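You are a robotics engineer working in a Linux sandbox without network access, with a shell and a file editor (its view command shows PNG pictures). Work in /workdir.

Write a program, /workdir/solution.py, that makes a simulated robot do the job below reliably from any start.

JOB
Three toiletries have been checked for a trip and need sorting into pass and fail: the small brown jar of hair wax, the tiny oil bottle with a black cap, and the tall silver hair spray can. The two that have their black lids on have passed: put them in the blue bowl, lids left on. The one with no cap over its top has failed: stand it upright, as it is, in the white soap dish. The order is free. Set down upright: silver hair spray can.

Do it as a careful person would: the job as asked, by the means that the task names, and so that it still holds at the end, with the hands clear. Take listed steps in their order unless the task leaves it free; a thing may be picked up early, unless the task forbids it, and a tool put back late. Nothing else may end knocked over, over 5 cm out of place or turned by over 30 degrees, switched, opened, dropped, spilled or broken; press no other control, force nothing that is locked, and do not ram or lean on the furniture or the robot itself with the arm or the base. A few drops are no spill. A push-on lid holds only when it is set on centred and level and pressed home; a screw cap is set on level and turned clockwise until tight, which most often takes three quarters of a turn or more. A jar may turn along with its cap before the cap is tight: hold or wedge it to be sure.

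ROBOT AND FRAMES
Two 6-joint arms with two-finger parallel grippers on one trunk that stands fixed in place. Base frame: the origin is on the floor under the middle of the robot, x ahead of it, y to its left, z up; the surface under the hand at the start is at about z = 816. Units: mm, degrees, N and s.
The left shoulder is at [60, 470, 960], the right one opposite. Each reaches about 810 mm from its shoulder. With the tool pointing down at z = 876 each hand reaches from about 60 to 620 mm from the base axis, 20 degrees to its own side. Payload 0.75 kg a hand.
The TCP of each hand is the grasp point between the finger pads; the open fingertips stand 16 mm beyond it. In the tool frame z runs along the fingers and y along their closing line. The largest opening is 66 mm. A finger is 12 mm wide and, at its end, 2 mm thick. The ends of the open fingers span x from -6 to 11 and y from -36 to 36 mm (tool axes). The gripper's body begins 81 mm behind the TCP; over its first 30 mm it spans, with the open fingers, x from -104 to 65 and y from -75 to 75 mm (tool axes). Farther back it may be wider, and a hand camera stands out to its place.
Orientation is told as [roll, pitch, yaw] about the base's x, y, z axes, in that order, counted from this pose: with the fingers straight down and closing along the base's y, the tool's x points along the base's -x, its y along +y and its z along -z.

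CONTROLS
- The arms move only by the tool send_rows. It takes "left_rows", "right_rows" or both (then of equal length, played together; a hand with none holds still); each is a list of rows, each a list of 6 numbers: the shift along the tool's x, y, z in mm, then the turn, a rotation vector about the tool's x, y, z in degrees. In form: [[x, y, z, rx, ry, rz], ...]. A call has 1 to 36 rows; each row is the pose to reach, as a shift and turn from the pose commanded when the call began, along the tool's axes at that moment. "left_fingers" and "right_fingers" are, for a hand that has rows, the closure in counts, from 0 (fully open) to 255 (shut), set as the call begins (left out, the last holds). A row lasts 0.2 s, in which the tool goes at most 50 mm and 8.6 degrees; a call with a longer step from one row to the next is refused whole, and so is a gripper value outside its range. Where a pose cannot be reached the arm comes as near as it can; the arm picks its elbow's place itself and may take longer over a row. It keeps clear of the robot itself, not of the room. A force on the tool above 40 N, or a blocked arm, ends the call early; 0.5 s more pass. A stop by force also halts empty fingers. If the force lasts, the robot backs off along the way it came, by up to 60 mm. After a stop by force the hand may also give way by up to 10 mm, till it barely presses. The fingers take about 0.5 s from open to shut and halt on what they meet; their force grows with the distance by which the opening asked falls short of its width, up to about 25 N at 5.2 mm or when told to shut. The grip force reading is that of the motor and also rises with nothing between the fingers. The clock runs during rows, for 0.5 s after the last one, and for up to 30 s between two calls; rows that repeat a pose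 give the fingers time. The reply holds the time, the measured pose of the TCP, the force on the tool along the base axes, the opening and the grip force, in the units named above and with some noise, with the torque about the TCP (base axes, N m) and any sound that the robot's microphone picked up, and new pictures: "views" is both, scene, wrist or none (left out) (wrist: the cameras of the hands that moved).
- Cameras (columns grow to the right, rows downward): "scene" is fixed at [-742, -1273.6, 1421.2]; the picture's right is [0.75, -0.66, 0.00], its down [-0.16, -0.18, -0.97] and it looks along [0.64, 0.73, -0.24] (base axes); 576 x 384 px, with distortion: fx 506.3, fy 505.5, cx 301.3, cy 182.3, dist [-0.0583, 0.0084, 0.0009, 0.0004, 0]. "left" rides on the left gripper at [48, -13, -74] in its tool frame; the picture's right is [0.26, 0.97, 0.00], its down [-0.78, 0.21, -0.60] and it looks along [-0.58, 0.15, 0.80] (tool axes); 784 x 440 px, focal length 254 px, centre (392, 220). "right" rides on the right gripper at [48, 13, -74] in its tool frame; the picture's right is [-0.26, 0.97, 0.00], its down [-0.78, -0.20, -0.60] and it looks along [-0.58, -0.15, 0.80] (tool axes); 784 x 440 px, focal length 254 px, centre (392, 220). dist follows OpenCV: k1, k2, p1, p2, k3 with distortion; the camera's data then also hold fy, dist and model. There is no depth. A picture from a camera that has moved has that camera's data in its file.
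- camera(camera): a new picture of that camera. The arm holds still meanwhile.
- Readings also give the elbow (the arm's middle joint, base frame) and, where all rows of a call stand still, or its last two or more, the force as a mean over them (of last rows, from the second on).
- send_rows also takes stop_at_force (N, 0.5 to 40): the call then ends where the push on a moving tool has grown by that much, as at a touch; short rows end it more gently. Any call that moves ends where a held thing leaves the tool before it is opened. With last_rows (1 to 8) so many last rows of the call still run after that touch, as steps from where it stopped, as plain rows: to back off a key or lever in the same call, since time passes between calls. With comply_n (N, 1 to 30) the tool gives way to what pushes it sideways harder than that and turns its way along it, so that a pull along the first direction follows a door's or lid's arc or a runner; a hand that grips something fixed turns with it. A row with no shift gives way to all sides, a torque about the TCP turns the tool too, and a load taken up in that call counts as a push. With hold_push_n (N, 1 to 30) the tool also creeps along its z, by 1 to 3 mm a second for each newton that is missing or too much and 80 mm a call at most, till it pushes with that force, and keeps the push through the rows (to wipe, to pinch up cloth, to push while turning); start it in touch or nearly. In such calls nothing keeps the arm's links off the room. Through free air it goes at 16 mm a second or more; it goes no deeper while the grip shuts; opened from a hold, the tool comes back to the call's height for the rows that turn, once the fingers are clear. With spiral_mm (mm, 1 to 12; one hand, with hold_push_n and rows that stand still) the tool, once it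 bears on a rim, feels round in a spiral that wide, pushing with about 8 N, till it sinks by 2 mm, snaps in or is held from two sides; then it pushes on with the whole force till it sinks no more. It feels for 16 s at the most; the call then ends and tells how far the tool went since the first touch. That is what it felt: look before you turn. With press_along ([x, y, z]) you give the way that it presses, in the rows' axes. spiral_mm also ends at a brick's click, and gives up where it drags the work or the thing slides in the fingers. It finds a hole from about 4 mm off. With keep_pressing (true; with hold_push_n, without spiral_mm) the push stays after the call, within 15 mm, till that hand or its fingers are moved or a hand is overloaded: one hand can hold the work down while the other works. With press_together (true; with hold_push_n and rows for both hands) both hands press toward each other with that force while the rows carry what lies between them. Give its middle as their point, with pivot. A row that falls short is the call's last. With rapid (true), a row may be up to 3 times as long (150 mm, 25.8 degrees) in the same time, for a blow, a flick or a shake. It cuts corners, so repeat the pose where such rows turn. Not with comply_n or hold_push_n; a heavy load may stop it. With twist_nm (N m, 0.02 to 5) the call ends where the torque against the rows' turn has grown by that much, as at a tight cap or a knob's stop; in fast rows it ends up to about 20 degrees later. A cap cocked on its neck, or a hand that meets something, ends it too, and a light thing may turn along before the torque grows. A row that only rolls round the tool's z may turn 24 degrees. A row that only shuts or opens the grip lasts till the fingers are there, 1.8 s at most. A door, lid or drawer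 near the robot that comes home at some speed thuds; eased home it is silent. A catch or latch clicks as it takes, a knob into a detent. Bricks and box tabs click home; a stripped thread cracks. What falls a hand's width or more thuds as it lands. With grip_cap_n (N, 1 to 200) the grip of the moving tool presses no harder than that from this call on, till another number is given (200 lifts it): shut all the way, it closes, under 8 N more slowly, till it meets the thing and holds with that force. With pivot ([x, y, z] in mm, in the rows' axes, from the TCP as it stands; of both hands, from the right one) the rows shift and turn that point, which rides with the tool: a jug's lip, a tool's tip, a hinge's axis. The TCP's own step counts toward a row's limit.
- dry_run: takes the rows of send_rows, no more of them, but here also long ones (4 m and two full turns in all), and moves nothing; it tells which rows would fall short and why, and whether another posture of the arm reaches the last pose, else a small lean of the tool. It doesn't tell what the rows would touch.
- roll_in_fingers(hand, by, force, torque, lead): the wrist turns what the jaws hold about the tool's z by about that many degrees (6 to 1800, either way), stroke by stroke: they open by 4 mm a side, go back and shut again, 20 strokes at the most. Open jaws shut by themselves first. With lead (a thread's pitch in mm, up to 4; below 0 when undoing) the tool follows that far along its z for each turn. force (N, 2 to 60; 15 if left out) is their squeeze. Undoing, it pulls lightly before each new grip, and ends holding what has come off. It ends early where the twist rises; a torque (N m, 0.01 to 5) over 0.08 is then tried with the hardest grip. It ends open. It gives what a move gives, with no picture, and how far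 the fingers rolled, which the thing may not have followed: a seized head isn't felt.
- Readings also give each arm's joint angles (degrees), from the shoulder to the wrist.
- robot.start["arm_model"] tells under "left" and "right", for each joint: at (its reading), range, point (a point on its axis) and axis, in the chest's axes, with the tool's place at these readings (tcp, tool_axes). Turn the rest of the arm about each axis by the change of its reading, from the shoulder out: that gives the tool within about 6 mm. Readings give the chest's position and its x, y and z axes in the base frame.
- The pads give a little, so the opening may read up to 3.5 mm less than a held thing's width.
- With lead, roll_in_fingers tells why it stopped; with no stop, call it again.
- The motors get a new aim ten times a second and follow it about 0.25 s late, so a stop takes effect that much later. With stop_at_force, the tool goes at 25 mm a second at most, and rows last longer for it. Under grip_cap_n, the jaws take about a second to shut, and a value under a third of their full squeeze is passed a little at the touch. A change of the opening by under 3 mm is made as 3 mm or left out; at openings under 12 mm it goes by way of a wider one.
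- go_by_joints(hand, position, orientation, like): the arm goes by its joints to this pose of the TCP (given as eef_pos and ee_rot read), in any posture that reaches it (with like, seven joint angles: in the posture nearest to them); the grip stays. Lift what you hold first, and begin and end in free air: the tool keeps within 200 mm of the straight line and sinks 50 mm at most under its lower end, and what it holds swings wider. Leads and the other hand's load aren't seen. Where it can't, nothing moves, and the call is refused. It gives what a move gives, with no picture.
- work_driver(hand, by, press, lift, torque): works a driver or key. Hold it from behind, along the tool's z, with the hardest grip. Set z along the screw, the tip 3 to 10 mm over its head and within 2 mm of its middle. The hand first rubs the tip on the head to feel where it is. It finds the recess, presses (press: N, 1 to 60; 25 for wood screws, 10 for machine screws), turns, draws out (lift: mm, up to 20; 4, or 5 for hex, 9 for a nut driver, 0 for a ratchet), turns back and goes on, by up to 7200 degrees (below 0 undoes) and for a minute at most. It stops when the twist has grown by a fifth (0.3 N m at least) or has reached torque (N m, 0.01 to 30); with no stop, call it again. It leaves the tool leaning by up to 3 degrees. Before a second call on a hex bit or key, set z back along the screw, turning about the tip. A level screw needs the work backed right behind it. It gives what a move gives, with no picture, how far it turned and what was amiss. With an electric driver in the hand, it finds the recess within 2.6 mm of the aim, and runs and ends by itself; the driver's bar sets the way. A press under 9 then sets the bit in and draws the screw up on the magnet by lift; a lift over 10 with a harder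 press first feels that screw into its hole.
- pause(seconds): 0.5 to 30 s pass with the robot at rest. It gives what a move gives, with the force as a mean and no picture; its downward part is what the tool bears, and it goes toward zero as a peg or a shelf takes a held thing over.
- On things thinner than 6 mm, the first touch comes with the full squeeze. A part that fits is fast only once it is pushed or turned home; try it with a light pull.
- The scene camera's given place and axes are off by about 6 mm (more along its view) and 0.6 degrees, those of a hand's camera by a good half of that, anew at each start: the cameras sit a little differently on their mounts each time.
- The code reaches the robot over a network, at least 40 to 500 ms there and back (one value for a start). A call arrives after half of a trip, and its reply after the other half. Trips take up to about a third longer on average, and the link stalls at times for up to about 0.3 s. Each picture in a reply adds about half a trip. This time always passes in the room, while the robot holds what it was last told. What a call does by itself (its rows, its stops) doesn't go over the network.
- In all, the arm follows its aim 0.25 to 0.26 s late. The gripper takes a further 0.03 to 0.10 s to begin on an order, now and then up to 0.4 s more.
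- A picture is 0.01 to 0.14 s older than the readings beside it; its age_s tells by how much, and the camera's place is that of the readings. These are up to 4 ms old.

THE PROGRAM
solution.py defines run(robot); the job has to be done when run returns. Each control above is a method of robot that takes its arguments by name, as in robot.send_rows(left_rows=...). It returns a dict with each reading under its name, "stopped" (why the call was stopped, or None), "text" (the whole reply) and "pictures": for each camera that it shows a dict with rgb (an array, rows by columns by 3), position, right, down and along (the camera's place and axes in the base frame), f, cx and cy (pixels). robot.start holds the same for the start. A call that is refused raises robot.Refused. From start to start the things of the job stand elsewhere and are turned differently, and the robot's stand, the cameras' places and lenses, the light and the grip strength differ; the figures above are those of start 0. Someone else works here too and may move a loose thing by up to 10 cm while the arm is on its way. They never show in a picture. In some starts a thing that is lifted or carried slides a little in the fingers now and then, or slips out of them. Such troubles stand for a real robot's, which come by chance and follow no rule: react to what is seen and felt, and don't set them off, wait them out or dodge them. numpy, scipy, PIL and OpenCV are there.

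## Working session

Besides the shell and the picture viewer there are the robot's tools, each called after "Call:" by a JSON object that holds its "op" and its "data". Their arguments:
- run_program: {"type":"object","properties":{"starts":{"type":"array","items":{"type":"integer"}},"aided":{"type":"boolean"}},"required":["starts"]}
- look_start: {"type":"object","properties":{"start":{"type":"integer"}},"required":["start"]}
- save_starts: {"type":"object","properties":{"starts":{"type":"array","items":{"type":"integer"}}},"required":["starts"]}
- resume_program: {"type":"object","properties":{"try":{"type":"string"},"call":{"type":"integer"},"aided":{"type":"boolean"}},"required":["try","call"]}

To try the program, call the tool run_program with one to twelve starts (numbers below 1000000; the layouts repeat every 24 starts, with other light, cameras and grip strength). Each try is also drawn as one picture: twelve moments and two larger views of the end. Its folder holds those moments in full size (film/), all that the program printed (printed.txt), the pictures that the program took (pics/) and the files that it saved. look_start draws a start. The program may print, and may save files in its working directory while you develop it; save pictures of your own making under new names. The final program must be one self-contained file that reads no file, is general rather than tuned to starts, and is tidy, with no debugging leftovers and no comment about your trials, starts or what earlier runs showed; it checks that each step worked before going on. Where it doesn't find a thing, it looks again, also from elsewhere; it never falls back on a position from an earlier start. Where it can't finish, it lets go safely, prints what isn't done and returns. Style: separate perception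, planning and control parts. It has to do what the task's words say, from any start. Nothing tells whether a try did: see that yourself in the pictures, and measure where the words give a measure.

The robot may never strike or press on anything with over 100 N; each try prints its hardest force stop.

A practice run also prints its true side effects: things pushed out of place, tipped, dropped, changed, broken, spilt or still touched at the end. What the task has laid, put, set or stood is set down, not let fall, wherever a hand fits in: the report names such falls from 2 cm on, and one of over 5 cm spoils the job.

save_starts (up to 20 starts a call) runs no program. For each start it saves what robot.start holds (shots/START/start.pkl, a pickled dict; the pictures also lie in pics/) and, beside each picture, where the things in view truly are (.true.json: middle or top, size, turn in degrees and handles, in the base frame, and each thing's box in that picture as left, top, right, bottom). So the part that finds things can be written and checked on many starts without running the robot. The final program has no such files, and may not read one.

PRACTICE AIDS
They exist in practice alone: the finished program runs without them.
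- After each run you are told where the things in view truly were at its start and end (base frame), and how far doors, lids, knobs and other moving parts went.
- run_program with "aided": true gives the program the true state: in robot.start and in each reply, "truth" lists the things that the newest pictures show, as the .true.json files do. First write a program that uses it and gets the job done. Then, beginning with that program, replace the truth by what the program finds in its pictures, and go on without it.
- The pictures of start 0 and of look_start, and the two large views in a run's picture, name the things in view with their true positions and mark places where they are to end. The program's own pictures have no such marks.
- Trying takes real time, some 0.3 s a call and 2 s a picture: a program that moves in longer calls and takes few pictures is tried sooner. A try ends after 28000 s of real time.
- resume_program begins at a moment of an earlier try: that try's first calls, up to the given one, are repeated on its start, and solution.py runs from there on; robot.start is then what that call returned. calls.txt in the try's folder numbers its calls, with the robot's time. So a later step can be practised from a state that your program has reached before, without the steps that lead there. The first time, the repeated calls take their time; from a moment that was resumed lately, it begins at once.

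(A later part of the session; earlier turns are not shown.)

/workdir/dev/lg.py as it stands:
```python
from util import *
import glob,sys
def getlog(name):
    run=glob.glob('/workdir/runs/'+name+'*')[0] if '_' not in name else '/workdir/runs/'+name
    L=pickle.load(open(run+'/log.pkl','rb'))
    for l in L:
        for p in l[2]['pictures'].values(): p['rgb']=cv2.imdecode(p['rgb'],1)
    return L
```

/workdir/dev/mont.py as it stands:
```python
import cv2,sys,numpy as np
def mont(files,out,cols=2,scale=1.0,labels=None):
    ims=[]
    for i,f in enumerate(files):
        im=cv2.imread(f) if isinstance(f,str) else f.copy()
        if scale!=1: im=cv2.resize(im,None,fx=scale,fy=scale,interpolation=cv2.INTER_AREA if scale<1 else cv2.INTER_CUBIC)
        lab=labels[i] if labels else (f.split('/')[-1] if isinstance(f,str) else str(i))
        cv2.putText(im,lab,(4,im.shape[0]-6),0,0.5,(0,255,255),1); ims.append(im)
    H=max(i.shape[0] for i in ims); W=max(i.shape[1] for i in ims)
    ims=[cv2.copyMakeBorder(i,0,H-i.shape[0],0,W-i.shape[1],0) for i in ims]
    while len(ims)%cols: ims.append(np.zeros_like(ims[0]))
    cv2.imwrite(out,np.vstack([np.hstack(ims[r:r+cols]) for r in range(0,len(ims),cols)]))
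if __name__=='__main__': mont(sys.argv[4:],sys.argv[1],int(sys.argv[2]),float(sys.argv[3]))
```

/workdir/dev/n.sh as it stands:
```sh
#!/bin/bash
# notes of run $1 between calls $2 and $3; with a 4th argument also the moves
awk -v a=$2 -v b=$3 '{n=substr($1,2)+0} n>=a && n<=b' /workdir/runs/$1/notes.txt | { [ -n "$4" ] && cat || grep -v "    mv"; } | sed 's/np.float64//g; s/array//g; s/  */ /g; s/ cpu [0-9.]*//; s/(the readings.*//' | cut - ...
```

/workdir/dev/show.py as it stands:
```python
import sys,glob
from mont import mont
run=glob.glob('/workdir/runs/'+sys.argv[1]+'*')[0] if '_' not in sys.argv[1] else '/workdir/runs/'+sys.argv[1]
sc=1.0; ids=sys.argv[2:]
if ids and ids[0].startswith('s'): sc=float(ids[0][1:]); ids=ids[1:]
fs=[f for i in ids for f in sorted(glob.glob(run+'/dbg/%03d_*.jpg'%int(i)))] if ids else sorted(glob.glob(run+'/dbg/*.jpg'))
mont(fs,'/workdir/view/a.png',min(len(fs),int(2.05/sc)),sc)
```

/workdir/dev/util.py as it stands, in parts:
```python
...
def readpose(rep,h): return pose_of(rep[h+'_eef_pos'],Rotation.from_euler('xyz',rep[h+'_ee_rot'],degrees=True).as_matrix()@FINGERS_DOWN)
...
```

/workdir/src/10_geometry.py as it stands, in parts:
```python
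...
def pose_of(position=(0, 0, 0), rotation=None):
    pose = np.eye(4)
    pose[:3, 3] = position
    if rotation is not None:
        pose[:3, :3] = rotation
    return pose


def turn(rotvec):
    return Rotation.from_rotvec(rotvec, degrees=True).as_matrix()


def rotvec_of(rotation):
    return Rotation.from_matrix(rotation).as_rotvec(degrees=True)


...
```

Call:
{"op": "run_program", "data": {"starts": [52004,52005,52006,52007,52008,52009,52010,52011,52012,52013,52014,52015]}}

```text
start 52004: the program ran to its end; ended at 268 s after 121 calls; force stops 0; side effects: none; picture: runs/021_start52004/film.png
truly, at the start (base frame, mm): hair wax tin middle [283.0, -90.0, 850.0], turned -90.0 degrees; small plastic bowl middle [363.0, -253.0, 852.0], turned -27.0 degrees; oil dropper bottle middle [243.0, -10.0, 856.0], turned -90.0 degrees; hair spray can middle [409.0, 66.0, 910.0], turned -150.0 degrees; soap dish top [308.0, 247.0, 826.0], turned 50.0 degrees; spray button middle [409.0, 66.0, 1013.0], slid to -0.0 (shut 0.0, open 3.0); wax tin lid middle [283.0, -90.0, 880.0], turned -90.0 degrees; lid middle [243.0, -10.0, 890.0], turned -90.0 degrees; pumice stone middle [393.0, -80.0, 833.0], turned -90.0 degrees; soap dish middle [308.0, 247.0, 828.0], turned 50.0 degrees
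truly, at the end (base frame, mm): hair wax tin middle [375.0, -245.0, 857.0], turned -112.0 degrees; small plastic bowl middle [363.0, -253.0, 852.0], turned -28.0 degrees; oil dropper bottle middle [338.0, -264.0, 864.0], turned -137.0 degrees; hair spray can middle [310.0, 247.0, 919.0], turned -142.0 degrees; soap dish top [308.0, 247.0, 826.0], turned 50.0 degrees; spray button middle [310.0, 247.0, 1022.0], slid to -0.0 (shut 0.0, open 3.0); lid middle [338.0, -264.0, 898.0], turned -137.0 degrees; wax tin lid middle [375.0, -245.0, 887.0], turned -112.0 degrees; soap dish middle [308.0, 247.0, 828.0], turned 50.0 degrees; sponge middle [580.0, 420.0, 832.0]; toothbrush middle [530.0, -600.0, 824.0], turned -95.0 degrees; nail brush middle [580.0, 530.0, 833.0], turned -5.0 degrees
truly, parts that move: spray button slides from 0 (shut) to 3 (open) mm: -0 at the start, -0 to -0 on the way, -0 at the end; soap pump slides from 0 (shut) to 15 (open) mm: -0 at the start, -0 to -0 on the way, -0 at the end; right cupboard door turns from 0 (shut) to 95 (open) degrees: 0 at the start, 0 to 0 on the way, 0 at the end; left cupboard door turns from 0 (shut) to 95 (open) degrees: 0 at the start, 0 to 0 on the way, 0 at the end
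Done: the hair wax jar in the blue bowl.
Done: the oil bottle in the blue bowl.
Done: the hair spray can in the soap dish.

start 52005: the program ran to its end; ended at 239 s after 126 calls; force stops 0; side effects: none; picture: runs/021_start52005/film.png
truly, at the start (base frame, mm): hair wax tin middle [410.0, -90.0, 850.0], turned -90.0 degrees; small plastic bowl middle [390.0, -261.0, 852.0], turned 82.0 degrees; oil dropper bottle middle [370.0, -10.0, 856.0], turned -90.0 degrees; hair spray can middle [505.0, 171.0, 910.0], turned 31.0 degrees; soap dish top [445.0, 309.0, 826.0], turned -106.0 degrees; lid middle [370.0, -10.0, 890.0], turned -90.0 degrees; wax tin lid middle [410.0, -90.0, 880.0], turned -90.0 degrees; spray button middle [505.0, 171.0, 1013.0], slid to -0.0 (shut 0.0, open 3.0); pumice stone middle [520.0, -80.0, 833.0], turned -90.0 degrees; soap dish middle [445.0, 309.0, 828.0], turned -106.0 degrees
truly, at the end (base frame, mm): hair wax tin middle [403.0, -253.0, 857.0], turned -102.0 degrees; small plastic bowl middle [390.0, -261.0, 852.0], turned 82.0 degrees; oil dropper bottle middle [367.0, -274.0, 864.0], turned -111.0 degrees; hair spray can middle [447.0, 307.0, 919.0], turned 41.0 degrees; soap dish top [445.0, 309.0, 826.0], turned -106.0 degrees; spray button middle [447.0, 307.0, 1022.0], slid to -0.0 (shut 0.0, open 3.0); lid middle [367.0, -274.0, 898.0], turned -111.0 degrees; wax tin lid middle [403.0, -253.0, 887.0], turned -102.0 degrees; soap dish middle [445.0, 309.0, 828.0], turned -106.0 degrees; sponge middle [630.0, 420.0, 832.0]
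truly, parts that move: spray button slides from 0 (shut) to 3 (open) mm: -0 at the start, -0 to -0 on the way, -0 at the end; soap pump slides from 0 (shut) to 15 (open) mm: -0 at the start, -0 to -0 on the way, -0 at the end; drain stopper slides from 0 (shut) to 11 (open) mm: -0 at the start, -0 to -0 on the way, -0 at the end; right cupboard door turns from 0 (shut) to 95 (open) degrees: 0 at the start, 0 to 0 on the way, 0 at the end; left cupboard door turns from 0 (shut) to 95 (open) degrees: 0 at the start, 0 to 0 on the way, 0 at the end
Done: the hair wax jar in the blue bowl.
Done: the oil bottle in the blue bowl.
Done: the hair spray can in the soap dish.

start 52006: the program ran to its end; ended at 241 s after 126 calls; force stops 0; side effects: none; picture: runs/021_start52006/film.png
truly, at the start (base frame, mm): hair wax tin middle [294.0, -40.0, 850.0], turned -90.0 degrees; small plastic bowl middle [339.0, -214.0, 852.0], turned -146.0 degrees; oil dropper bottle middle [254.0, 40.0, 856.0], turned -90.0 degrees; hair spray can middle [385.0, 58.0, 910.0], turned -18.0 degrees; soap dish top [413.0, 332.0, 826.0], turned 42.0 degrees; spray button middle [385.0, 58.0, 1013.0], slid to -0.0 (shut 0.0, open 3.0); lid middle [254.0, 40.0, 890.0], turned -90.0 degrees; wax tin lid middle [294.0, -40.0, 880.0], turned -90.0 degrees; pumice stone middle [404.0, -30.0, 833.0], turned -90.0 degrees; soap dish middle [413.0, 332.0, 828.0], turned 42.0 degrees
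truly, at the end (base frame, mm): hair wax tin middle [351.0, -204.0, 857.0], turned -108.0 degrees; small plastic bowl middle [340.0, -213.0, 852.0], turned -147.0 degrees; oil dropper bottle middle [320.0, -231.0, 864.0], turned -119.0 degrees; hair spray can middle [414.0, 332.0, 919.0], turned 11.0 degrees; soap dish top [413.0, 332.0, 826.0], turned 42.0 degrees; spray button middle [414.0, 332.0, 1022.0], slid to -0.0 (shut 0.0, open 3.0); lid middle [320.0, -231.0, 899.0], turned -119.0 degrees; wax tin lid middle [351.0, -204.0, 887.0], turned -108.0 degrees; soap dish middle [413.0, 332.0, 828.0], turned 42.0 degrees; toothbrush middle [530.0, -550.0, 824.0], turned -95.0 degrees; sponge middle [580.0, 470.0, 832.0]; nail brush middle [580.0, 580.0, 833.0], turned -5.0 degrees; toothbrush middle [600.0, -540.0, 824.0], turned -86.0 degrees
truly, parts that move: spray button slides from 0 (shut) to 3 (open) mm: -0 at the start, -0 to -0 on the way, -0 at the end; soap pump slides from 0 (shut) to 15 (open) mm: -0 at the start, -0 to -0 on the way, -0 at the end; right cupboard door turns from 0 (shut) to 95 (open) degrees: 0 at the start, 0 to 0 on the way, 0 at the end; left cupboard door turns from 0 (shut) to 95 (open) degrees: 0 at the start, 0 to 0 on the way, 0 at the end
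Done: the hair wax jar in the blue bowl.
Done: the oil bottle in the blue bowl.
Done: the hair spray can in the soap dish.

start 52007: the program ran to its end; ended at 262 s after 117 calls; force stops 0; side effects: none; picture: runs/021_start52007/film.png
truly, at the start (base frame, mm): hair wax tin middle [346.0, -40.0, 850.0], turned -90.0 degrees; small plastic bowl middle [385.0, -208.0, 852.0], turned 5.0 degrees; oil dropper bottle middle [306.0, 40.0, 856.0], turned -90.0 degrees; hair spray can middle [391.0, 73.0, 910.0], turned -29.0 degrees; soap dish top [390.0, 190.0, 826.0], turned -76.0 degrees; wax tin lid middle [346.0, -40.0, 880.0], turned -90.0 degrees; lid middle [306.0, 40.0, 890.0], turned -90.0 degrees; soap dish middle [390.0, 190.0, 828.0], turned -76.0 degrees; pumice stone middle [456.0, -30.0, 833.0], turned -90.0 degrees
truly, at the end (base frame, mm): hair wax tin middle [397.0, -199.0, 857.0], turned -110.0 degrees; small plastic bowl middle [385.0, -208.0, 852.0], turned 5.0 degrees; oil dropper bottle middle [364.0, -225.0, 864.0], turned -148.0 degrees; hair spray can middle [390.0, 191.0, 919.0], turned -20.0 degrees; soap dish top [390.0, 190.0, 826.0], turned -76.0 degrees; spray button middle [390.0, 191.0, 1022.0], slid to -0.0 (shut 0.0, open 3.0); lid middle [364.0, -225.0, 898.0], turned -148.0 degrees; wax tin lid middle [397.0, -199.0, 887.0], turned -110.0 degrees; soap dish middle [390.0, 190.0, 828.0], turned -76.0 degrees; toothbrush middle [580.0, -550.0, 824.0], turned -95.0 degrees
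truly, parts that move: spray button slides from 0 (shut) to 3 (open) mm: -0 at the start, -0 to -0 on the way, -0 at the end; right cupboard door turns from 0 (shut) to 95 (open) degrees: 0 at the start, 0 to 0 on the way, 0 at the end; left cupboard door turns from 0 (shut) to 95 (open) degrees: 0 at the start, 0 to 0 on the way, 0 at the end
Done: the hair wax jar in the blue bowl.
Done: the oil bottle in the blue bowl.
Done: the hair spray can in the soap dish.

start 52008: the program ran to its end; ended at 230 s after 123 calls; force stops 0; side effects: none; picture: runs/021_start52008/film.png
truly, at the start (base frame, mm): hair wax tin middle [283.0, -90.0, 850.0], turned -90.0 degrees; small plastic bowl middle [355.0, -263.0, 852.0], turned 40.0 degrees; oil dropper bottle middle [243.0, -10.0, 856.0], turned -90.0 degrees; hair spray can middle [443.0, 9.0, 910.0], turned 107.0 degrees; soap dish top [439.0, 181.0, 826.0], turned -169.0 degrees; spray button middle [443.0, 9.0, 1013.0], slid to -0.0 (shut 0.0, open 3.0); lid middle [243.0, -10.0, 890.0], turned -90.0 degrees; wax tin lid middle [283.0, -90.0, 880.0], turned -90.0 degrees; soap dish middle [439.0, 181.0, 828.0], turned -169.0 degrees; pumice stone middle [393.0, -80.0, 833.0], turned -90.0 degrees
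truly, at the end (base frame, mm): hair wax tin middle [367.0, -254.0, 857.0], turned -39.0 degrees; small plastic bowl middle [355.0, -263.0, 852.0], turned 39.0 degrees; oil dropper bottle middle [334.0, -279.0, 863.0], turned -123.0 degrees; hair spray can middle [445.0, 179.0, 919.0], turned 119.0 degrees; soap dish top [439.0, 181.0, 826.0], turned -169.0 degrees; lid middle [334.0, -278.0, 898.0], turned -123.0 degrees; spray button middle [445.0, 179.0, 1022.0], slid to -0.0 (shut 0.0, open 3.0); wax tin lid middle [367.0, -254.0, 887.0], turned -39.0 degrees; sponge middle [580.0, 420.0, 832.0]; soap dish middle [439.0, 181.0, 828.0], turned -169.0 degrees; toothbrush middle [530.0, -600.0, 824.0], turned -95.0 degrees; nail brush middle [580.0, 530.0, 833.0], turned -5.0 degrees
truly, parts that move: spray button slides from 0 (shut) to 3 (open) mm: -0 at the start, -0 to -0 on the way, -0 at the end; drain stopper slides from 0 (shut) to 11 (open) mm: -0 at the start, -0 to -0 on the way, -0 at the end; soap pump slides from 0 (shut) to 15 (open) mm: -0 at the start, -0 to -0 on the way, -0 at the end; right cupboard door turns from 0 (shut) to 95 (open) degrees: 0 at the start, 0 to 0 on the way, 0 at the end; left cupboard door turns from 0 (shut) to 95 (open) degrees: 0 at the start, 0 to 0 on the way, 0 at the end
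Done: the hair wax jar in the blue bowl.
Done: the oil bottle in the blue bowl.
Done: the hair spray can in the soap dish.

start 52009: the program ran to its end; ended at 271 s after 125 calls; force stops 0; side effects: none; picture: runs/021_start52009/film.png
truly, at the start (base frame, mm): hair wax tin middle [330.0, 27.0, 850.0], turned -90.0 degrees; small plastic bowl middle [394.0, -204.0, 852.0], turned -147.0 degrees; oil dropper bottle middle [290.0, 107.0, 856.0], turned -90.0 degrees; hair spray can middle [422.0, 221.0, 910.0], turned 60.0 degrees; soap dish top [334.0, 346.0, 826.0], turned 44.0 degrees; spray button middle [422.0, 221.0, 1013.0], slid to -0.0 (shut 0.0, open 3.0); wax tin lid middle [330.0, 27.0, 880.0], turned -90.0 degrees; lid middle [290.0, 107.0, 890.0], turned -90.0 degrees; soap dish middle [334.0, 346.0, 828.0], turned 44.0 degrees; pumice stone middle [440.0, 37.0, 833.0], turned -90.0 degrees; sponge middle [580.0, 470.0, 832.0]; nail brush middle [580.0, 580.0, 833.0], turned -5.0 degrees; soap pump middle [832.0, 274.0, 959.0], slid to -0.0 (shut 0.0, open 15.0)
truly, at the end (base frame, mm): hair wax tin middle [403.0, -193.0, 857.0], turned -112.0 degrees; small plastic bowl middle [394.0, -204.0, 852.0], turned -147.0 degrees; oil dropper bottle middle [372.0, -220.0, 864.0], turned -124.0 degrees; hair spray can middle [335.0, 347.0, 919.0], turned 71.0 degrees; soap dish top [334.0, 346.0, 826.0], turned 44.0 degrees; spray button middle [335.0, 347.0, 1022.0], slid to -0.0 (shut 0.0, open 3.0); soap dish middle [334.0, 346.0, 828.0], turned 44.0 degrees; lid middle [371.0, -219.0, 898.0], turned -124.0 degrees; wax tin lid middle [403.0, -193.0, 887.0], turned -112.0 degrees; toothbrush middle [530.0, -550.0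, 824.0], turned -95.0 degrees; sponge middle [580.0, 470.0, 832.0]; nail brush middle [580.0, 580.0, 833.0], turned -5.0 degrees
truly, parts that move: spray button slides from 0 (shut) to 3 (open) mm: -0 at the start, -0 to -0 on the way, -0 at the end; soap pump slides from 0 (shut) to 15 (open) mm: -0 at the start, -0 to -0 on the way, -0 at the end; drain stopper slides from 0 (shut) to 11 (open) mm: -0 at the start, -0 to -0 on the way, -0 at the end; right cupboard door turns from 0 (shut) to 95 (open) degrees: 0 at the start, 0 to 0 on the way, 0 at the end; left cupboard door turns from 0 (shut) to 95 (open) degrees: 0 at the start, 0 to 0 on the way, 0 at the end
Done: the hair wax jar in the blue bowl.
Done: the oil bottle in the blue bowl.
Done: the hair spray can in the soap dish.

start 52010: the program ran to its end; ended at 260 s after 121 calls; force stops 0; side effects: none; picture: runs/021_start52010/film.png
truly, at the start (base frame, mm): hair wax tin middle [330.0, 79.0, 850.0], turned -90.0 degrees; small plastic bowl middle [371.0, -170.0, 852.0], turned 31.0 degrees; oil dropper bottle middle [290.0, 159.0, 856.0], turned -90.0 degrees; hair spray can middle [416.0, 199.0, 910.0], turned 27.0 degrees; soap dish top [375.0, 355.0, 826.0], turned 32.0 degrees; spray button middle [416.0, 199.0, 1013.0], slid to -0.0 (shut 0.0, open 3.0); wax tin lid middle [330.0, 79.0, 880.0], turned -90.0 degrees; lid middle [290.0, 159.0, 890.0], turned -90.0 degrees; soap dish middle [375.0, 355.0, 828.0], turned 32.0 degrees; pumice stone middle [440.0, 89.0, 833.0], turned -90.0 degrees; sponge middle [580.0, 520.0, 832.0]
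truly, at the end (base frame, mm): hair wax tin middle [381.0, -160.0, 857.0], turned -107.0 degrees; small plastic bowl middle [371.0, -170.0, 852.0], turned 31.0 degrees; oil dropper bottle middle [353.0, -190.0, 864.0], turned -123.0 degrees; hair spray can middle [372.0, 356.0, 919.0], turned 44.0 degrees; soap dish top [375.0, 355.0, 826.0], turned 32.0 degrees; spray button middle [372.0, 356.0, 1022.0], slid to -0.0 (shut 0.0, open 3.0); soap dish middle [375.0, 355.0, 828.0], turned 32.0 degrees; lid middle [353.0, -190.0, 898.0], turned -123.0 degrees; wax tin lid middle [381.0, -160.0, 887.0], turned -107.0 degrees; toothbrush middle [530.0, -500.0, 824.0], turned -95.0 degrees; sponge middle [580.0, 520.0, 832.0]; toothbrush middle [600.0, -490.0, 824.0], turned -86.0 degrees
truly, parts that move: spray button slides from 0 (shut) to 3 (open) mm: -0 at the start, -0 to -0 on the way, -0 at the end; soap pump slides from 0 (shut) to 15 (open) mm: -0 at the start, -0 to -0 on the way, -0 at the end; right cupboard door turns from 0 (shut) to 95 (open) degrees: 0 at the start, 0 to 0 on the way, 0 at the end; left cupboard door turns from 0 (shut) to 95 (open) degrees: 0 at the start, 0 to 0 on the way, 0 at the end
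Done: the hair wax jar in the blue bowl.
Done: the oil bottle in the blue bowl.
Done: the hair spray can in the soap dish.

start 52011: the program ran to its end; ended at 313 s after 133 calls; force stops 0; side effects: none; picture: runs/021_start52011/film.png
truly, at the start (base frame, mm): hair wax tin middle [330.0, 81.0, 850.0], turned -90.0 degrees; small plastic bowl middle [323.0, -80.0, 852.0], turned -73.0 degrees; oil dropper bottle middle [290.0, 161.0, 856.0], turned -90.0 degrees; hair spray can middle [275.0, 314.0, 910.0], turned -120.0 degrees; soap dish top [420.0, 351.0, 826.0], turned -2.0 degrees; spray button middle [275.0, 314.0, 1013.0], slid to -0.0 (shut 0.0, open 3.0); toothbrush middle [530.0, -500.0, 824.0], turned -95.0 degrees; soap dish middle [420.0, 351.0, 828.0], turned -2.0 degrees; lid middle [290.0, 161.0, 890.0], turned -90.0 degrees; toothbrush middle [600.0, -490.0, 824.0], turned -86.0 degrees; wax tin lid middle [330.0, 81.0, 880.0], turned -90.0 degrees; sponge middle [580.0, 520.0, 832.0]; comb middle [540.0, -750.0, 818.0], turned -83.0 degrees; tumbler middle [730.0, -420.0, 862.0], turned -90.0 degrees; pumice stone middle [440.0, 91.0, 833.0], turned -90.0 degrees; bar of soap middle [650.0, -710.0, 831.0], turned -102.0 degrees
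truly, at the end (base frame, mm): hair wax tin middle [330.0, -67.0, 857.0], turned -97.0 degrees; small plastic bowl middle [323.0, -80.0, 852.0], turned -73.0 degrees; oil dropper bottle middle [305.0, -106.0, 869.0], turned -106.0 degrees; hair spray can middle [420.0, 351.0, 919.0], turned -102.0 degrees; soap dish top [420.0, 351.0, 826.0], turned -2.0 degrees; spray button middle [420.0, 351.0, 1022.0], slid to -0.0 (shut 0.0, open 3.0); soap dish middle [420.0, 351.0, 828.0], turned -2.0 degrees; lid middle [310.0, -99.0, 902.0], turned -106.0 degrees; toothbrush middle [530.0, -500.0, 824.0], turned -95.0 degrees; wax tin lid middle [330.0, -67.0, 887.0], turned -97.0 degrees; sponge middle [580.0, 520.0, 832.0]
truly, parts that move: spray button slides from 0 (shut) to 3 (open) mm: -0 at the start, -0 to -0 on the way, -0 at the end; top toiletry drawer slides from 0 (shut) to 400 (open) mm: 0 at the start, 0 to 0 on the way, 0 at the end; soap pump slides from 0 (shut) to 15 (open) mm: -0 at the start, -0 to -0 on the way, -0 at the end; right cupboard door turns from 0 (shut) to 95 (open) degrees: 0 at the start, 0 to 0 on the way, 0 at the end; left cupboard door turns from 0 (shut) to 95 (open) degrees: 0 at the start, 0 to 0 on the way, 0 at the end
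Done: the hair wax jar in the blue bowl.
Done: the oil bottle in the blue bowl.
Done: the hair spray can in the soap dish.

start 52012: the program ran to its end; ended at 240 s after 126 calls; force stops 0; side effects: none; picture: runs/021_start52012/film.png
truly, at the start (base frame, mm): hair wax tin middle [380.0, -39.0, 850.0], turned -90.0 degrees; small plastic bowl middle [448.0, -236.0, 852.0], turned -92.0 degrees; oil dropper bottle middle [340.0, 41.0, 856.0], turned -90.0 degrees; hair spray can middle [306.0, 111.0, 910.0], turned -87.0 degrees; soap dish top [378.0, 298.0, 826.0], turned -119.0 degrees; spray button middle [306.0, 111.0, 1013.0], slid to -0.0 (shut 0.0, open 3.0); wax tin lid middle [380.0, -39.0, 880.0], turned -90.0 degrees; lid middle [340.0, 41.0, 890.0], turned -90.0 degrees; soap dish middle [378.0, 298.0, 828.0], turned -119.0 degrees; pumice stone middle [490.0, -29.0, 833.0], turned -90.0 degrees
truly, at the end (base frame, mm): hair wax tin middle [461.0, -229.0, 857.0], turned -124.0 degrees; small plastic bowl middle [448.0, -237.0, 852.0], turned -92.0 degrees; oil dropper bottle middle [425.0, -250.0, 864.0], turned -121.0 degrees; hair spray can middle [378.0, 299.0, 919.0], turned -57.0 degrees; spray button middle [378.0, 299.0, 1022.0], slid to -0.0 (shut 0.0, open 3.0); lid middle [425.0, -251.0, 899.0], turned -121.0 degrees; soap dish middle [378.0, 298.0, 828.0], turned -119.0 degrees; wax tin lid middle [461.0, -229.0, 887.0], turned -124.0 degrees; sponge middle [630.0, 420.0, 832.0]
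truly, parts that move: spray button slides from 0 (shut) to 3 (open) mm: -0 at the start, -0 to -0 on the way, -0 at the end; drain stopper slides from 0 (shut) to 11 (open) mm: -0 at the start, -0 to -0 on the way, -0 at the end; right cupboard door turns from 0 (shut) to 95 (open) degrees: 0 at the start, 0 to 0 on the way, 0 at the end; left cupboard door turns from 0 (shut) to 95 (open) degrees: 0 at the start, 0 to 0 on the way, 0 at the end
Done: the hair wax jar in the blue bowl.
Done: the oil bottle in the blue bowl.
Done: the hair spray can in the soap dish.

start 52013: the program ran to its end; ended at 280 s after 130 calls; force stops 0; side effects: none; picture: runs/021_start52013/film.png
truly, at the start (base frame, mm): hair wax tin middle [380.0, 7.0, 850.0], turned -90.0 degrees; small plastic bowl middle [418.0, -196.0, 852.0], turned -113.0 degrees; oil dropper bottle middle [340.0, 87.0, 856.0], turned -90.0 degrees; hair spray can middle [414.0, 130.0, 910.0], turned 22.0 degrees; soap dish top [428.0, 268.0, 826.0], turned -147.0 degrees; spray button middle [414.0, 130.0, 1013.0], slid to -0.0 (shut 0.0, open 3.0); lid middle [340.0, 87.0, 890.0], turned -90.0 degrees; wax tin lid middle [380.0, 7.0, 880.0], turned -90.0 degrees; soap dish middle [428.0, 268.0, 828.0], turned -147.0 degrees; pumice stone middle [490.0, 17.0, 833.0], turned -90.0 degrees
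truly, at the end (base frame, mm): hair wax tin middle [419.0, -197.0, 857.0], turned -93.0 degrees; small plastic bowl middle [407.0, -206.0, 852.0], turned -113.0 degrees; oil dropper bottle middle [388.0, -225.0, 864.0], turned -114.0 degrees; hair spray can middle [429.0, 269.0, 919.0], turned 37.0 degrees; soap dish top [428.0, 268.0, 826.0], turned -147.0 degrees; spray button middle [429.0, 269.0, 1022.0], slid to -0.0 (shut 0.0, open 3.0); lid middle [389.0, -226.0, 898.0], turned -114.0 degrees; wax tin lid middle [419.0, -197.0, 887.0], turned -93.0 degrees; soap dish middle [428.0, 268.0, 828.0], turned -147.0 degrees; toothbrush middle [580.0, -550.0, 824.0], turned -95.0 degrees
truly, parts that move: spray button slides from 0 (shut) to 3 (open) mm: -0 at the start, -0 to -0 on the way, -0 at the end; right cupboard door turns from 0 (shut) to 95 (open) degrees: 0 at the start, 0 to 0 on the way, 0 at the end; left cupboard door turns from 0 (shut) to 95 (open) degrees: 0 at the start, 0 to 0 on the way, 0 at the end
Setback: the right arm stopped: a pose was out of reach.
Done: the hair wax jar in the blue bowl.
Done: the oil bottle in the blue bowl.
Done: the hair spray can in the soap dish.

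start 52014: the program ran to its end; ended at 270 s after 128 calls; force stops 0; side effects: none; picture: runs/021_start52014/film.png
truly, at the start (base frame, mm): hair wax tin middle [330.0, 42.0, 850.0], turned -90.0 degrees; small plastic bowl middle [310.0, -148.0, 852.0], turned 79.0 degrees; oil dropper bottle middle [290.0, 122.0, 856.0], turned -90.0 degrees; hair spray can middle [472.0, 232.0, 910.0], turned -82.0 degrees; soap dish top [455.0, 365.0, 826.0], turned 86.0 degrees; spray button middle [472.0, 232.0, 1013.0], slid to -0.0 (shut 0.0, open 3.0); wax tin lid middle [330.0, 42.0, 880.0], turned -90.0 degrees; lid middle [290.0, 122.0, 890.0], turned -90.0 degrees; soap dish middle [455.0, 365.0, 828.0], turned 86.0 degrees; pumice stone middle [440.0, 52.0, 833.0], turned -90.0 degrees; sponge middle [580.0, 520.0, 832.0]
truly, at the end (base frame, mm): hair wax tin middle [320.0, -135.0, 857.0], turned -99.0 degrees; small plastic bowl middle [311.0, -147.0, 852.0], turned 79.0 degrees; oil dropper bottle middle [296.0, -168.0, 863.0], turned -112.0 degrees; hair spray can middle [456.0, 365.0, 919.0], turned -68.0 degrees; soap dish top [455.0, 365.0, 826.0], turned 86.0 degrees; spray button middle [456.0, 365.0, 1022.0], slid to -0.0 (shut 0.0, open 3.0); lid middle [297.0, -169.0, 898.0], turned -112.0 degrees; soap dish middle [455.0, 365.0, 828.0], turned 86.0 degrees; wax tin lid middle [320.0, -135.0, 887.0], turned -99.0 degrees; toothbrush middle [530.0, -500.0, 824.0], turned -95.0 degrees; sponge middle [580.0, 520.0, 832.0]; toothbrush middle [600.0, -490.0, 824.0], turned -86.0 degrees
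truly, parts that move: spray button slides from 0 (shut) to 3 (open) mm: -0 at the start, -0 to -0 on the way, -0 at the end; soap pump slides from 0 (shut) to 15 (open) mm: -0 at the start, -0 to -0 on the way, -0 at the end; drain stopper slides from 0 (shut) to 11 (open) mm: -0 at the start, -0 to -0 on the way, -0 at the end; right cupboard door turns from 0 (shut) to 95 (open) degrees: 0 at the start, 0 to 0 on the way, 0 at the end; left cupboard door turns from 0 (shut) to 95 (open) degrees: 0 at the start, 0 to 0 on the way, 0 at the end
Done: the hair wax jar in the blue bowl.
Done: the oil bottle in the blue bowl.
Done: the hair spray can in the soap dish.

start 52015: the program ran to its end; ended at 282 s after 154 calls; force stops 0; side effects: none; picture: runs/021_start52015/film.png
truly, at the start (base frame, mm): hair wax tin middle [330.0, 31.0, 850.0], turned -90.0 degrees; small plastic bowl middle [343.0, -119.0, 852.0], turned 167.0 degrees; oil dropper bottle middle [290.0, 111.0, 856.0], turned -90.0 degrees; hair spray can middle [358.0, 153.0, 910.0], turned -124.0 degrees; soap dish top [351.0, 385.0, 826.0], turned -71.0 degrees; spray button middle [358.0, 153.0, 1013.0], slid to -0.0 (shut 0.0, open 3.0); wax tin lid middle [330.0, 31.0, 880.0], turned -90.0 degrees; lid middle [290.0, 111.0, 890.0], turned -90.0 degrees; pumice stone middle [440.0, 41.0, 833.0], turned -90.0 degrees; soap dish middle [351.0, 385.0, 828.0], turned -71.0 degrees
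truly, at the end (base frame, mm): hair wax tin middle [353.0, -107.0, 857.0], turned -100.0 degrees; small plastic bowl middle [344.0, -118.0, 852.0], turned 168.0 degrees; oil dropper bottle middle [329.0, -141.0, 864.0], turned -110.0 degrees; hair spray can middle [351.0, 384.0, 919.0], turned -97.0 degrees; soap dish top [351.0, 385.0, 826.0], turned -71.0 degrees; spray button middle [351.0, 384.0, 1022.0], slid to -0.0 (shut 0.0, open 3.0); soap dish middle [351.0, 385.0, 828.0], turned -71.0 degrees; lid middle [330.0, -141.0, 899.0], turned -110.0 degrees; toothbrush middle [530.0, -500.0, 824.0], turned -95.0 degrees; wax tin lid middle [353.0, -107.0, 887.0], turned -100.0 degrees; sponge middle [580.0, 520.0, 832.0]; toothbrush middle [600.0, -490.0, 824.0], turned -86.0 degrees
truly, parts that move: spray button slides from 0 (shut) to 3 (open) mm: -0 at the start, -0 to -0 on the way, -0 at the end; right cupboard door turns from 0 (shut) to 95 (open) degrees: 0 at the start, 0 to 0 on the way, 0 at the end; left cupboard door turns from 0 (shut) to 95 (open) degrees: 0 at the start, 0 to 0 on the way, 0 at the end
Setback: the hair spray can has slid in the fingers.
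Done: the hair wax jar in the blue bowl.
Done: the oil bottle in the blue bowl.
Done: the hair spray can in the soap dish.
```

```bash
cd /workdir/dev; cp -r ../src src_v7; grep -n "STOP" ../runs/021_start52013/notes.txt | cut -c1-330; ./n.sh 021_start52013 52 130 x | grep -v "lower" | cut -c1-135 | head -60
```

```text
136:[116 242s] STOP clock: 242.0 left_eef_pos: [288.1, 418.1, 1133.2] left_ee_rot: [-1.7, 0.4, -1.6] left_force: [0.1, 0.3, 0.4] left_mean force: [0.44, 0.03, 0.0] left_moment: [-0.04, 0.01, -0.02] left_gripper_width: 66
[53 118s] mv r pick [388 9 863] miss [-2. -0.5 -5.2] dz 5.6 w 51.0 Fz -10.6
[54 119s] look [] held [ 2. 0.1 -1.6] tilt 0.3
[54 119s] APPROACH right ('bowl', None, False)
[54 119s] berth 10 (([10.9, 8.8, 0. ]), 39, 0)
[55 125s] mv r go [389 -44 943] miss [0.2 1. 0.7] dz -0.7 w 51.0 Fz -10.2
[56 126s] look ['bowl'] bowl [ 423 -187 817] t0 0.88; held [ 2.1 0.1 -1.6] tilt 0.4
[56 126s] PUT right ('bowl', None, False)
[56 126s] berth 10 (([11. , 8.6, 0. ]), 38, 0)
[57 131s] mv r go [ 436 -176 939] miss [-1.9 -0.2 -1.6] dz 2.1 w 51.0 Fz 2.5
[58 132s] look ['bowl'] bowl [ 424 -194 814] t0 1.00; held [ 2.1 0.2 -1.5] tilt 0.5
[67 144s] look [] held [ 2.2 -0. -1.6] tilt 0.3
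[75 154s] look [] held [ 2.3 -0. -1.6] tilt 0.6
[75 154s] RELEASE right
[77 161s] mv r release [ 414 -202 953] miss [ 0.4 1.3 -1. ] dz 0.8 w 66.0 Fz -9.2
[77 161s] INSPECT jar
[78 165s] mv r go [ 416 -217 1102] miss [-0. 2.4 1.4] dz -1.4 w 66.0 Fz -12.0
[79 166s] look ['jar', 'bowl'] jar [ 438 -180 823] t3 0.89; bowl [ 426 -193 816] t0 1.00
[79 166s] PICK right bot h63 L24 z37
[80 178s] mv r go [ 312 20 1067] miss [-2.3 -1.1 -2.8] dz 3.5 w 66.0 Fz 9.0
[82 181s] look ['bot'] bot [347 92 810] t0 0.92
[83 184s] mv r pick [327 53 953] miss [1.2 0.9 2.3] dz -2.5 w 51.0 Fz 6.5
[84 185s] look ['bot'] bot [345 88 815] t0 0.92
[85 187s] mv r pick [333 65 916] miss [2.7 0.2 0.6] dz -1.6 w 51.0 Fz -0.8
[86 188s] look ['bot'] bot [346 90 813] t0 0.92
[87 190s] mv r settle [335 69 909] miss [3. 0.1 2.8] dz -3.8 w 51.0 Fz 3.3
[88 193s] mv r pick [347 92 851] miss [-1.9 -0.7 -3.4] dz 3.9 w 51.0 Fz -0.1
[90 196s] mv r pick [347 92 862] miss [-3.7 0.2 -3.8] dz 5.0 w 30.8 Fz -8.0
[91 197s] look [] held [ 2. -0.4 -4.7] tilt 0.5
[91 197s] APPROACH right ('bowl', None, False)
[91 197s] berth 65 (([-27.1, -20.5, 0. ]), 37, 7)
[92 204s] mv r go [ 338 -104 936] miss [-3.7 0.8 -0.5] dz 1.5 w 30.8 Fz -11.9
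[93 205s] look ['bowl'] bowl [ 420 -190 817] t0 1.00; held [ 2.1 -0.5 -4.9] tilt 6.3
[93 205s] PUT right ('bowl', None, False)
[93 205s] berth 66 (([-26.8, -20.9, 0. ]), 38, 7)
[94 211s] mv r go [ 395 -209 937] miss [0.9 0.1 0.4] dz -0.6 w 30.8 Fz 1.5
[95 212s] look ['bowl'] bowl [ 425 -195 814] t0 1.00; held [ 2. -0.6 -4.8] tilt 7.6
[103 224s] look [] held [ 2.6 -0.6 -5. ] tilt 8.1
[115 239s] look [] held [ 3.3 -0.3 -5.2] tilt 6.9
[115 239s] RELEASE right
[116 242s] STOP clock: 242.0 left_eef_pos: [288.1, 418.1, 1133.2] left_ee_rot: [-1.7, 0.4, -1.6] left_force: [0.1, 0.3, 0.4] left_mean 
[116 242s] SETBACK the right arm stopped: a pose was out of reach
[116 242s] RECOVER
[118 248s] mv r withdraw [ 356 -251 1067] miss [-18.2 -1.3 -16. ] dz 20.3 w 65.8 Fz -8.9
[118 248s] INSPECT jar
[119 250s] mv r go [ 417 -217 1102] miss [ -9.5 -1.3 -15.3] dz 15.0 w 65.8 Fz -12.0
[120 251s] look ['jar', 'bowl'] jar [ 427 -190 817] t3 0.93; bowl [ 414 -204 816] t0 1.00
[120 251s] INSPECT bot
[121 254s] mv r go [ 387 -243 1102] miss [ -4.1 0.6 -18.2] dz 18.0 w 65.8 Fz 9.2
[122 255s] look ['bot', 'bowl'] bot [ 414 -210 820] t22 0.64; bowl [ 415 -204 816] t0 1.00
[122 255s] INSPECT jar
[123 263s] mv r go [ 407 -226 1102] miss [ -8.8 1. -17.6] dz 17.2 w 65.8 Fz -6.2
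[124 264s] look ['jar', 'bowl'] jar [ 428 -190 818] t2 0.93; bowl [ 415 -204 816] t0 1.00
[124 264s] INSPECT bot
[125 266s] mv r go [ 386 -244 1102] miss [ -5.3 -1. -19.3] dz 19.0 w 65.8 Fz 8.1
[126 267s] look ['bot', 'bowl'] bot [ 413 -213 823] t23 0.80; bowl [ 414 -205 816] t0 1.00
[126 267s] INSPECT can
[127 272s] mv r go [ 295 -420 1135] miss [-4.2 5. -9.7] dz 9.5 w 65.8 Fz 7.0
[128 275s] mv l go [ 426 290 1102] miss [-0.1 1.3 -1.9] dz 1.9 w 66.0 Fz 10.4
[129 276s] look ['can', 'dish'] can [431 273 827] t0 0.87; dish [430 273 818] t0 0.84
[130 280s] mv l go [ 295 420 1135] miss [ 2.1 -1. 1. ] dz -1.0 w 66.0 Fz 7.5
```

```bash
cd /workdir/dev; python3 - <<'E'
from replay import *
L=getlog('021_start52013')
np.set_printoptions(precision=1,suppress=True,linewidth=200)
for i in (113,114,115,116,117,118,119,121):
    r=L[i][2]; print(i,L[i][0],len(L[i][1].get('right_rows',[])),L[i][1].get('right_fingers'),r['right_eef_pos'],r['right_ee_rot'],r['right_joint angles'],r['right_force'],r['right_gripper_width'],r['stopped'])
t=L[116][2]['text']; print([l for l in t.split('\n') if 'reach' in l])
print(L[0][2]['arm_model']['right']['range'])
E
python3 show.py 021_start52013 s0.55 103 115 120 122 124 126
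```

```text
113 move<_move 2 None [394.9, -206.9, 863.8] [0.3, -19.0, 37.4] [38.1, 13.0, 0.0, 115.4, 0.1, 32.6, 0.6] [13.1, 9.6, 8.3] 30.8 None
114 move<_move 2 None [394.7, -207.1, 863.5] [0.2, -19.0, 37.3] [38.2, 13.0, 0.0, 115.5, -0.2, 32.6, 1.0] [13.0, 9.5, 12.0] 30.8 None
115 shoot<look 1 None [394.5, -207.4, 863.3] [0.1, -19.0, 37.4] [38.2, 13.0, 0.0, 115.5, -0.3, 32.6, 0.9] [12.8, 8.4, 10.9] 30.8 None
116 grip<release 3 80 [394.5, -207.1, 864.0] [0.2, -19.0, 37.3] [38.2, 12.9, 0.0, 115.5, -0.2, 32.6, 1.0] [-1.9, -0.7, -1.6] 45.8 None
117 grip<withdraw 3 0 [394.8, -207.9, 864.2] [0.0, -19.0, 37.4] [38.2, 12.9, 0.0, 115.5, -0.6, 32.7, 1.3] [1.4, -0.1, -1.0] 65.8 None
118 move<_move 16 None [336.0, -255.7, 1050.2] [-0.2, -18.0, 36.6] [38.2, -13.3, 0.0, 108.2, -0.8, 67.1, 1.8] [-0.1, 1.2, -8.9] 65.8 None
119 move<_move 9 None [399.2, -220.5, 1089.3] [-0.9, -0.4, 36.4] [36.8, 12.7, 0.0, 67.8, -0.9, 99.1, 0.2] [-15.7, -10.1, -12.0] 65.8 None
121 move<_move 5 None [375.0, -245.0, 1086.0] [-1.1, 0.4, 35.8] [36.1, 6.0, 0.0, 77.6, -1.1, 96.9, 0.1] [13.6, 11.7, 9.2] 65.8 None
["right hand out of reach, approached as far as the arm can: row 1 (row 1: the arm can't take that pose from this posture; short by 0.0 mm and 3.0 degrees)"]
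[[-175.0, 175.0], [-104.0, 70.0], [0.0, 0.0], [2.0, 178.0], [-175.0, 175.0], [-105.0, 126.0], [-175.0, 175.0]]
```

View /workdir/view/a.png

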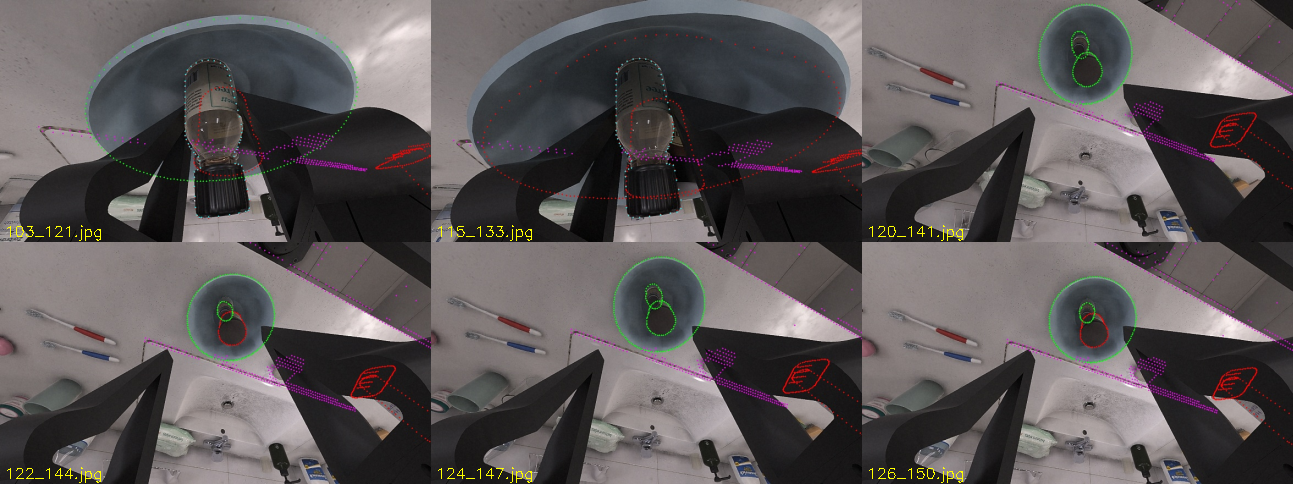

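```bash
cd /workdir/dev; python3 - <<'E'
from replay import *
L=getlog('021_start52013')
np.set_printoptions(precision=1,suppress=True,linewidth=200)
print(L[116][2]['text'][-620:].replace('\n',' | '))
C=readpose(L[0][2],'right')
for i,l in enumerate(L):
    if i and 'right_rows' in l[1]:
        r=np.array(l[1]['right_rows'][-1]); C=C@pose_of(r[:3],turn(r[3:])); P=readpose(l[2],'right')
        if i>=102 or i in (78,80,74,75,76,77): print(i,l[0][:12],'lead',(C-P)[:3,3],rotvec_of(P[:3,:3].T@C[:3,:3]),'F',l[2]['right_force'],'z',P[2,3])
E
grep -l "out of reach\|STOP clock" ../runs/0[12]*/notes.txt
```

```text
, -207.1, 864.0] | right_ee_rot: [0.2, -19.0, 37.3] | right_force: [-1.9, -0.7, -1.6] | right_mean force: [-1.68, 0.03, -1.66] | right_moment: [0.21, -0.39, 0.02] | right_gripper_width: 45.8 | right_grip_force: 0.1 | right_joint angles: [38.2, 12.9, 0.0, 115.5, -0.2, 32.6, 1.0] | right_elbow: [158.1, -393.0, 1239.0] | right hand out of reach, approached as far as the arm can: row 1 (row 1: the arm can't take that pose from this posture; short by 0.0 mm and 3.0 degrees) | right joints allow a turn about the tool's z of: [170.0, -170.0] | chest position: [-0.0, -0.1, 959.9] | chest axes: [[1.0, 0.0, 0.0], [0.0, 1.0, 0.0], [0.0, 0.0, 1.0]]
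74 move<_move lead [-0.3 -2.1 -6.6] [ 0.4  0.7 -0.2] F [2.7, 2.0, 6.4] z 862.1
75 shoot<look lead [-0.3 -2.1 -6.5] [ 0.4  0.7 -0.2] F [1.0, 1.1, 5.9] z 862.0
76 grip<release lead [-0.6 -2.4 -6.6] [ 0.5  0.9 -0.2] F [-1.6, -1.6, -0.7] z 862.1
77 move<_move lead [ 2.2  0.5 12. ] [ 0.5 -1.6  0.1] F [-0.6, -0.2, -9.2] z 956.7
78 move<_move lead [ 1.8  0.7 -2.1] [0.5 0.6 0.1] F [-15.2, -10.9, -12.0] z 1105.5
80 move<_move lead [-1.8 -2.2 12.3] [-0.1 -1.6 -0.2] F [10.5, 23.2, 9.0] z 1068.8
102 move<_move lead [-2.1 -1.6 -6.4] [0.2 0.7 0.1] F [2.6, 1.3, 6.6] z 885.7
103 shoot<look lead [-1.9 -1.5 -5.9] [0.2 0.7 0.1] F [2.8, 1.7, 6.3] z 885.2
104 move<_move lead [-1.4 -3.  -7. ] [ 0.4  0.7 -0. ] F [1.4, 3.1, 6.0] z 881.0
105 move<_move lead [-1.3 -2.5 -7.7] [ 0.7  0.7 -0.2] F [1.8, 2.7, 5.9] z 877.7
106 move<_move lead [-1.7 -1.7 -7. ] [ 0.5  0.9 -0.3] F [3.6, 1.3, 7.0] z 874.2
107 move<_move lead [-0.4 -0.2 -5.6] [ 0.3  0.6 -0.3] F [-1.6, -1.3, 5.4] z 871.6
108 move<_move lead [-1.1 -1.7 -5.9] [ 0.2  0.7 -0. ] F [-0.1, 2.2, 4.9] z 869.0
109 move<_move lead [-0.4 -2.8 -7. ] [ 0.5  0.7 -0.2] F [0.5, 2.3, 5.3] z 868.0
110 move<_move lead [-0.5 -3.6 -7.3] [ 0.7  1.1 -0. ] F [4.0, 3.6, 7.9] z 866.3
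111 move<_move lead [-0.2 -3.3 -8.1] [ 0.7  1.5 -0.2] F [-2.5, -0.7, 5.7] z 866.1
112 move<_move lead [ 0.6 -2.5 -6.7] [ 0.8  0.9 -0. ] F [-9.7, -7.1, 2.2] z 865.0
113 move<_move lead [-3.9 -5.2 -6.4] [ 0.8  1.2 -0.2] F [13.1, 9.6, 8.3] z 863.8
114 move<_move lead [ -7.7  -7.9 -13.6] [ 0.7  2.9 -0.7] F [13.0, 9.5, 12.0] z 863.5
115 shoot<look lead [ -7.5  -7.6 -13.4] [ 0.7  2.9 -0.6] F [12.8, 8.4, 10.9] z 863.3
116 grip<release lead [ -7.5  -7.9 -14.1] [ 0.7  2.9 -0.7] F [-1.9, -0.7, -1.6] z 864.0
117 grip<withdra lead [ -7.8  -7.1 -14.3] [ 0.6  2.9 -0.6] F [1.4, -0.1, -1.0] z 864.2
118 move<_move lead [ 8.4  6.8 11.8] [ 0.5  1.8 -0.7] F [-0.1, 1.2, -8.9] z 1050.2
119 move<_move lead [12.1  8.5 -2.6] [ 0.8  3.3 -0.5] F [-15.7, -10.1, -12.0] z 1089.3
120 shoot<look lead [11.6  8.2 -2.5] [ 0.8  3.2 -0.5] F [-15.0, -11.3, -11.2] z 1089.2
121 move<_move lead [6.4 5.  6.6] [ 1.   2.1 -0.6] F [13.6, 11.7, 9.2] z 1086.0
122 shoot<look lead [6.8 5.4 6.8] [ 1.   2.1 -0.6] F [14.7, 12.6, 8.4] z 1085.8
123 move<_move lead [12.  12.5 -2.6] [ 0.8  2.9 -0.8] F [-11.3, -8.4, -6.2] z 1086.9
124 shoot<look lead [11.6 12.1 -2.8] [ 0.8  3.  -0.8] F [-10.8, -8.5, -6.2] z 1087.1
125 move<_move lead [7.  6.4 7.7] [ 0.7  1.8 -0.7] F [13.1, 11.1, 8.1] z 1084.9
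126 shoot<look lead [7.5 6.8 8.1] [ 0.7  1.9 -0.7] F [14.0, 10.8, 8.0] z 1084.5
127 move<_move lead [ 9.9  8.6 12.2] [ 2.8  1.9 -0.2] F [11.1, 4.1, 7.0] z 1126.7
../runs/010_start3/notes.txt
../runs/012_start240/notes.txt
../runs/021_start52013/notes.txt
```

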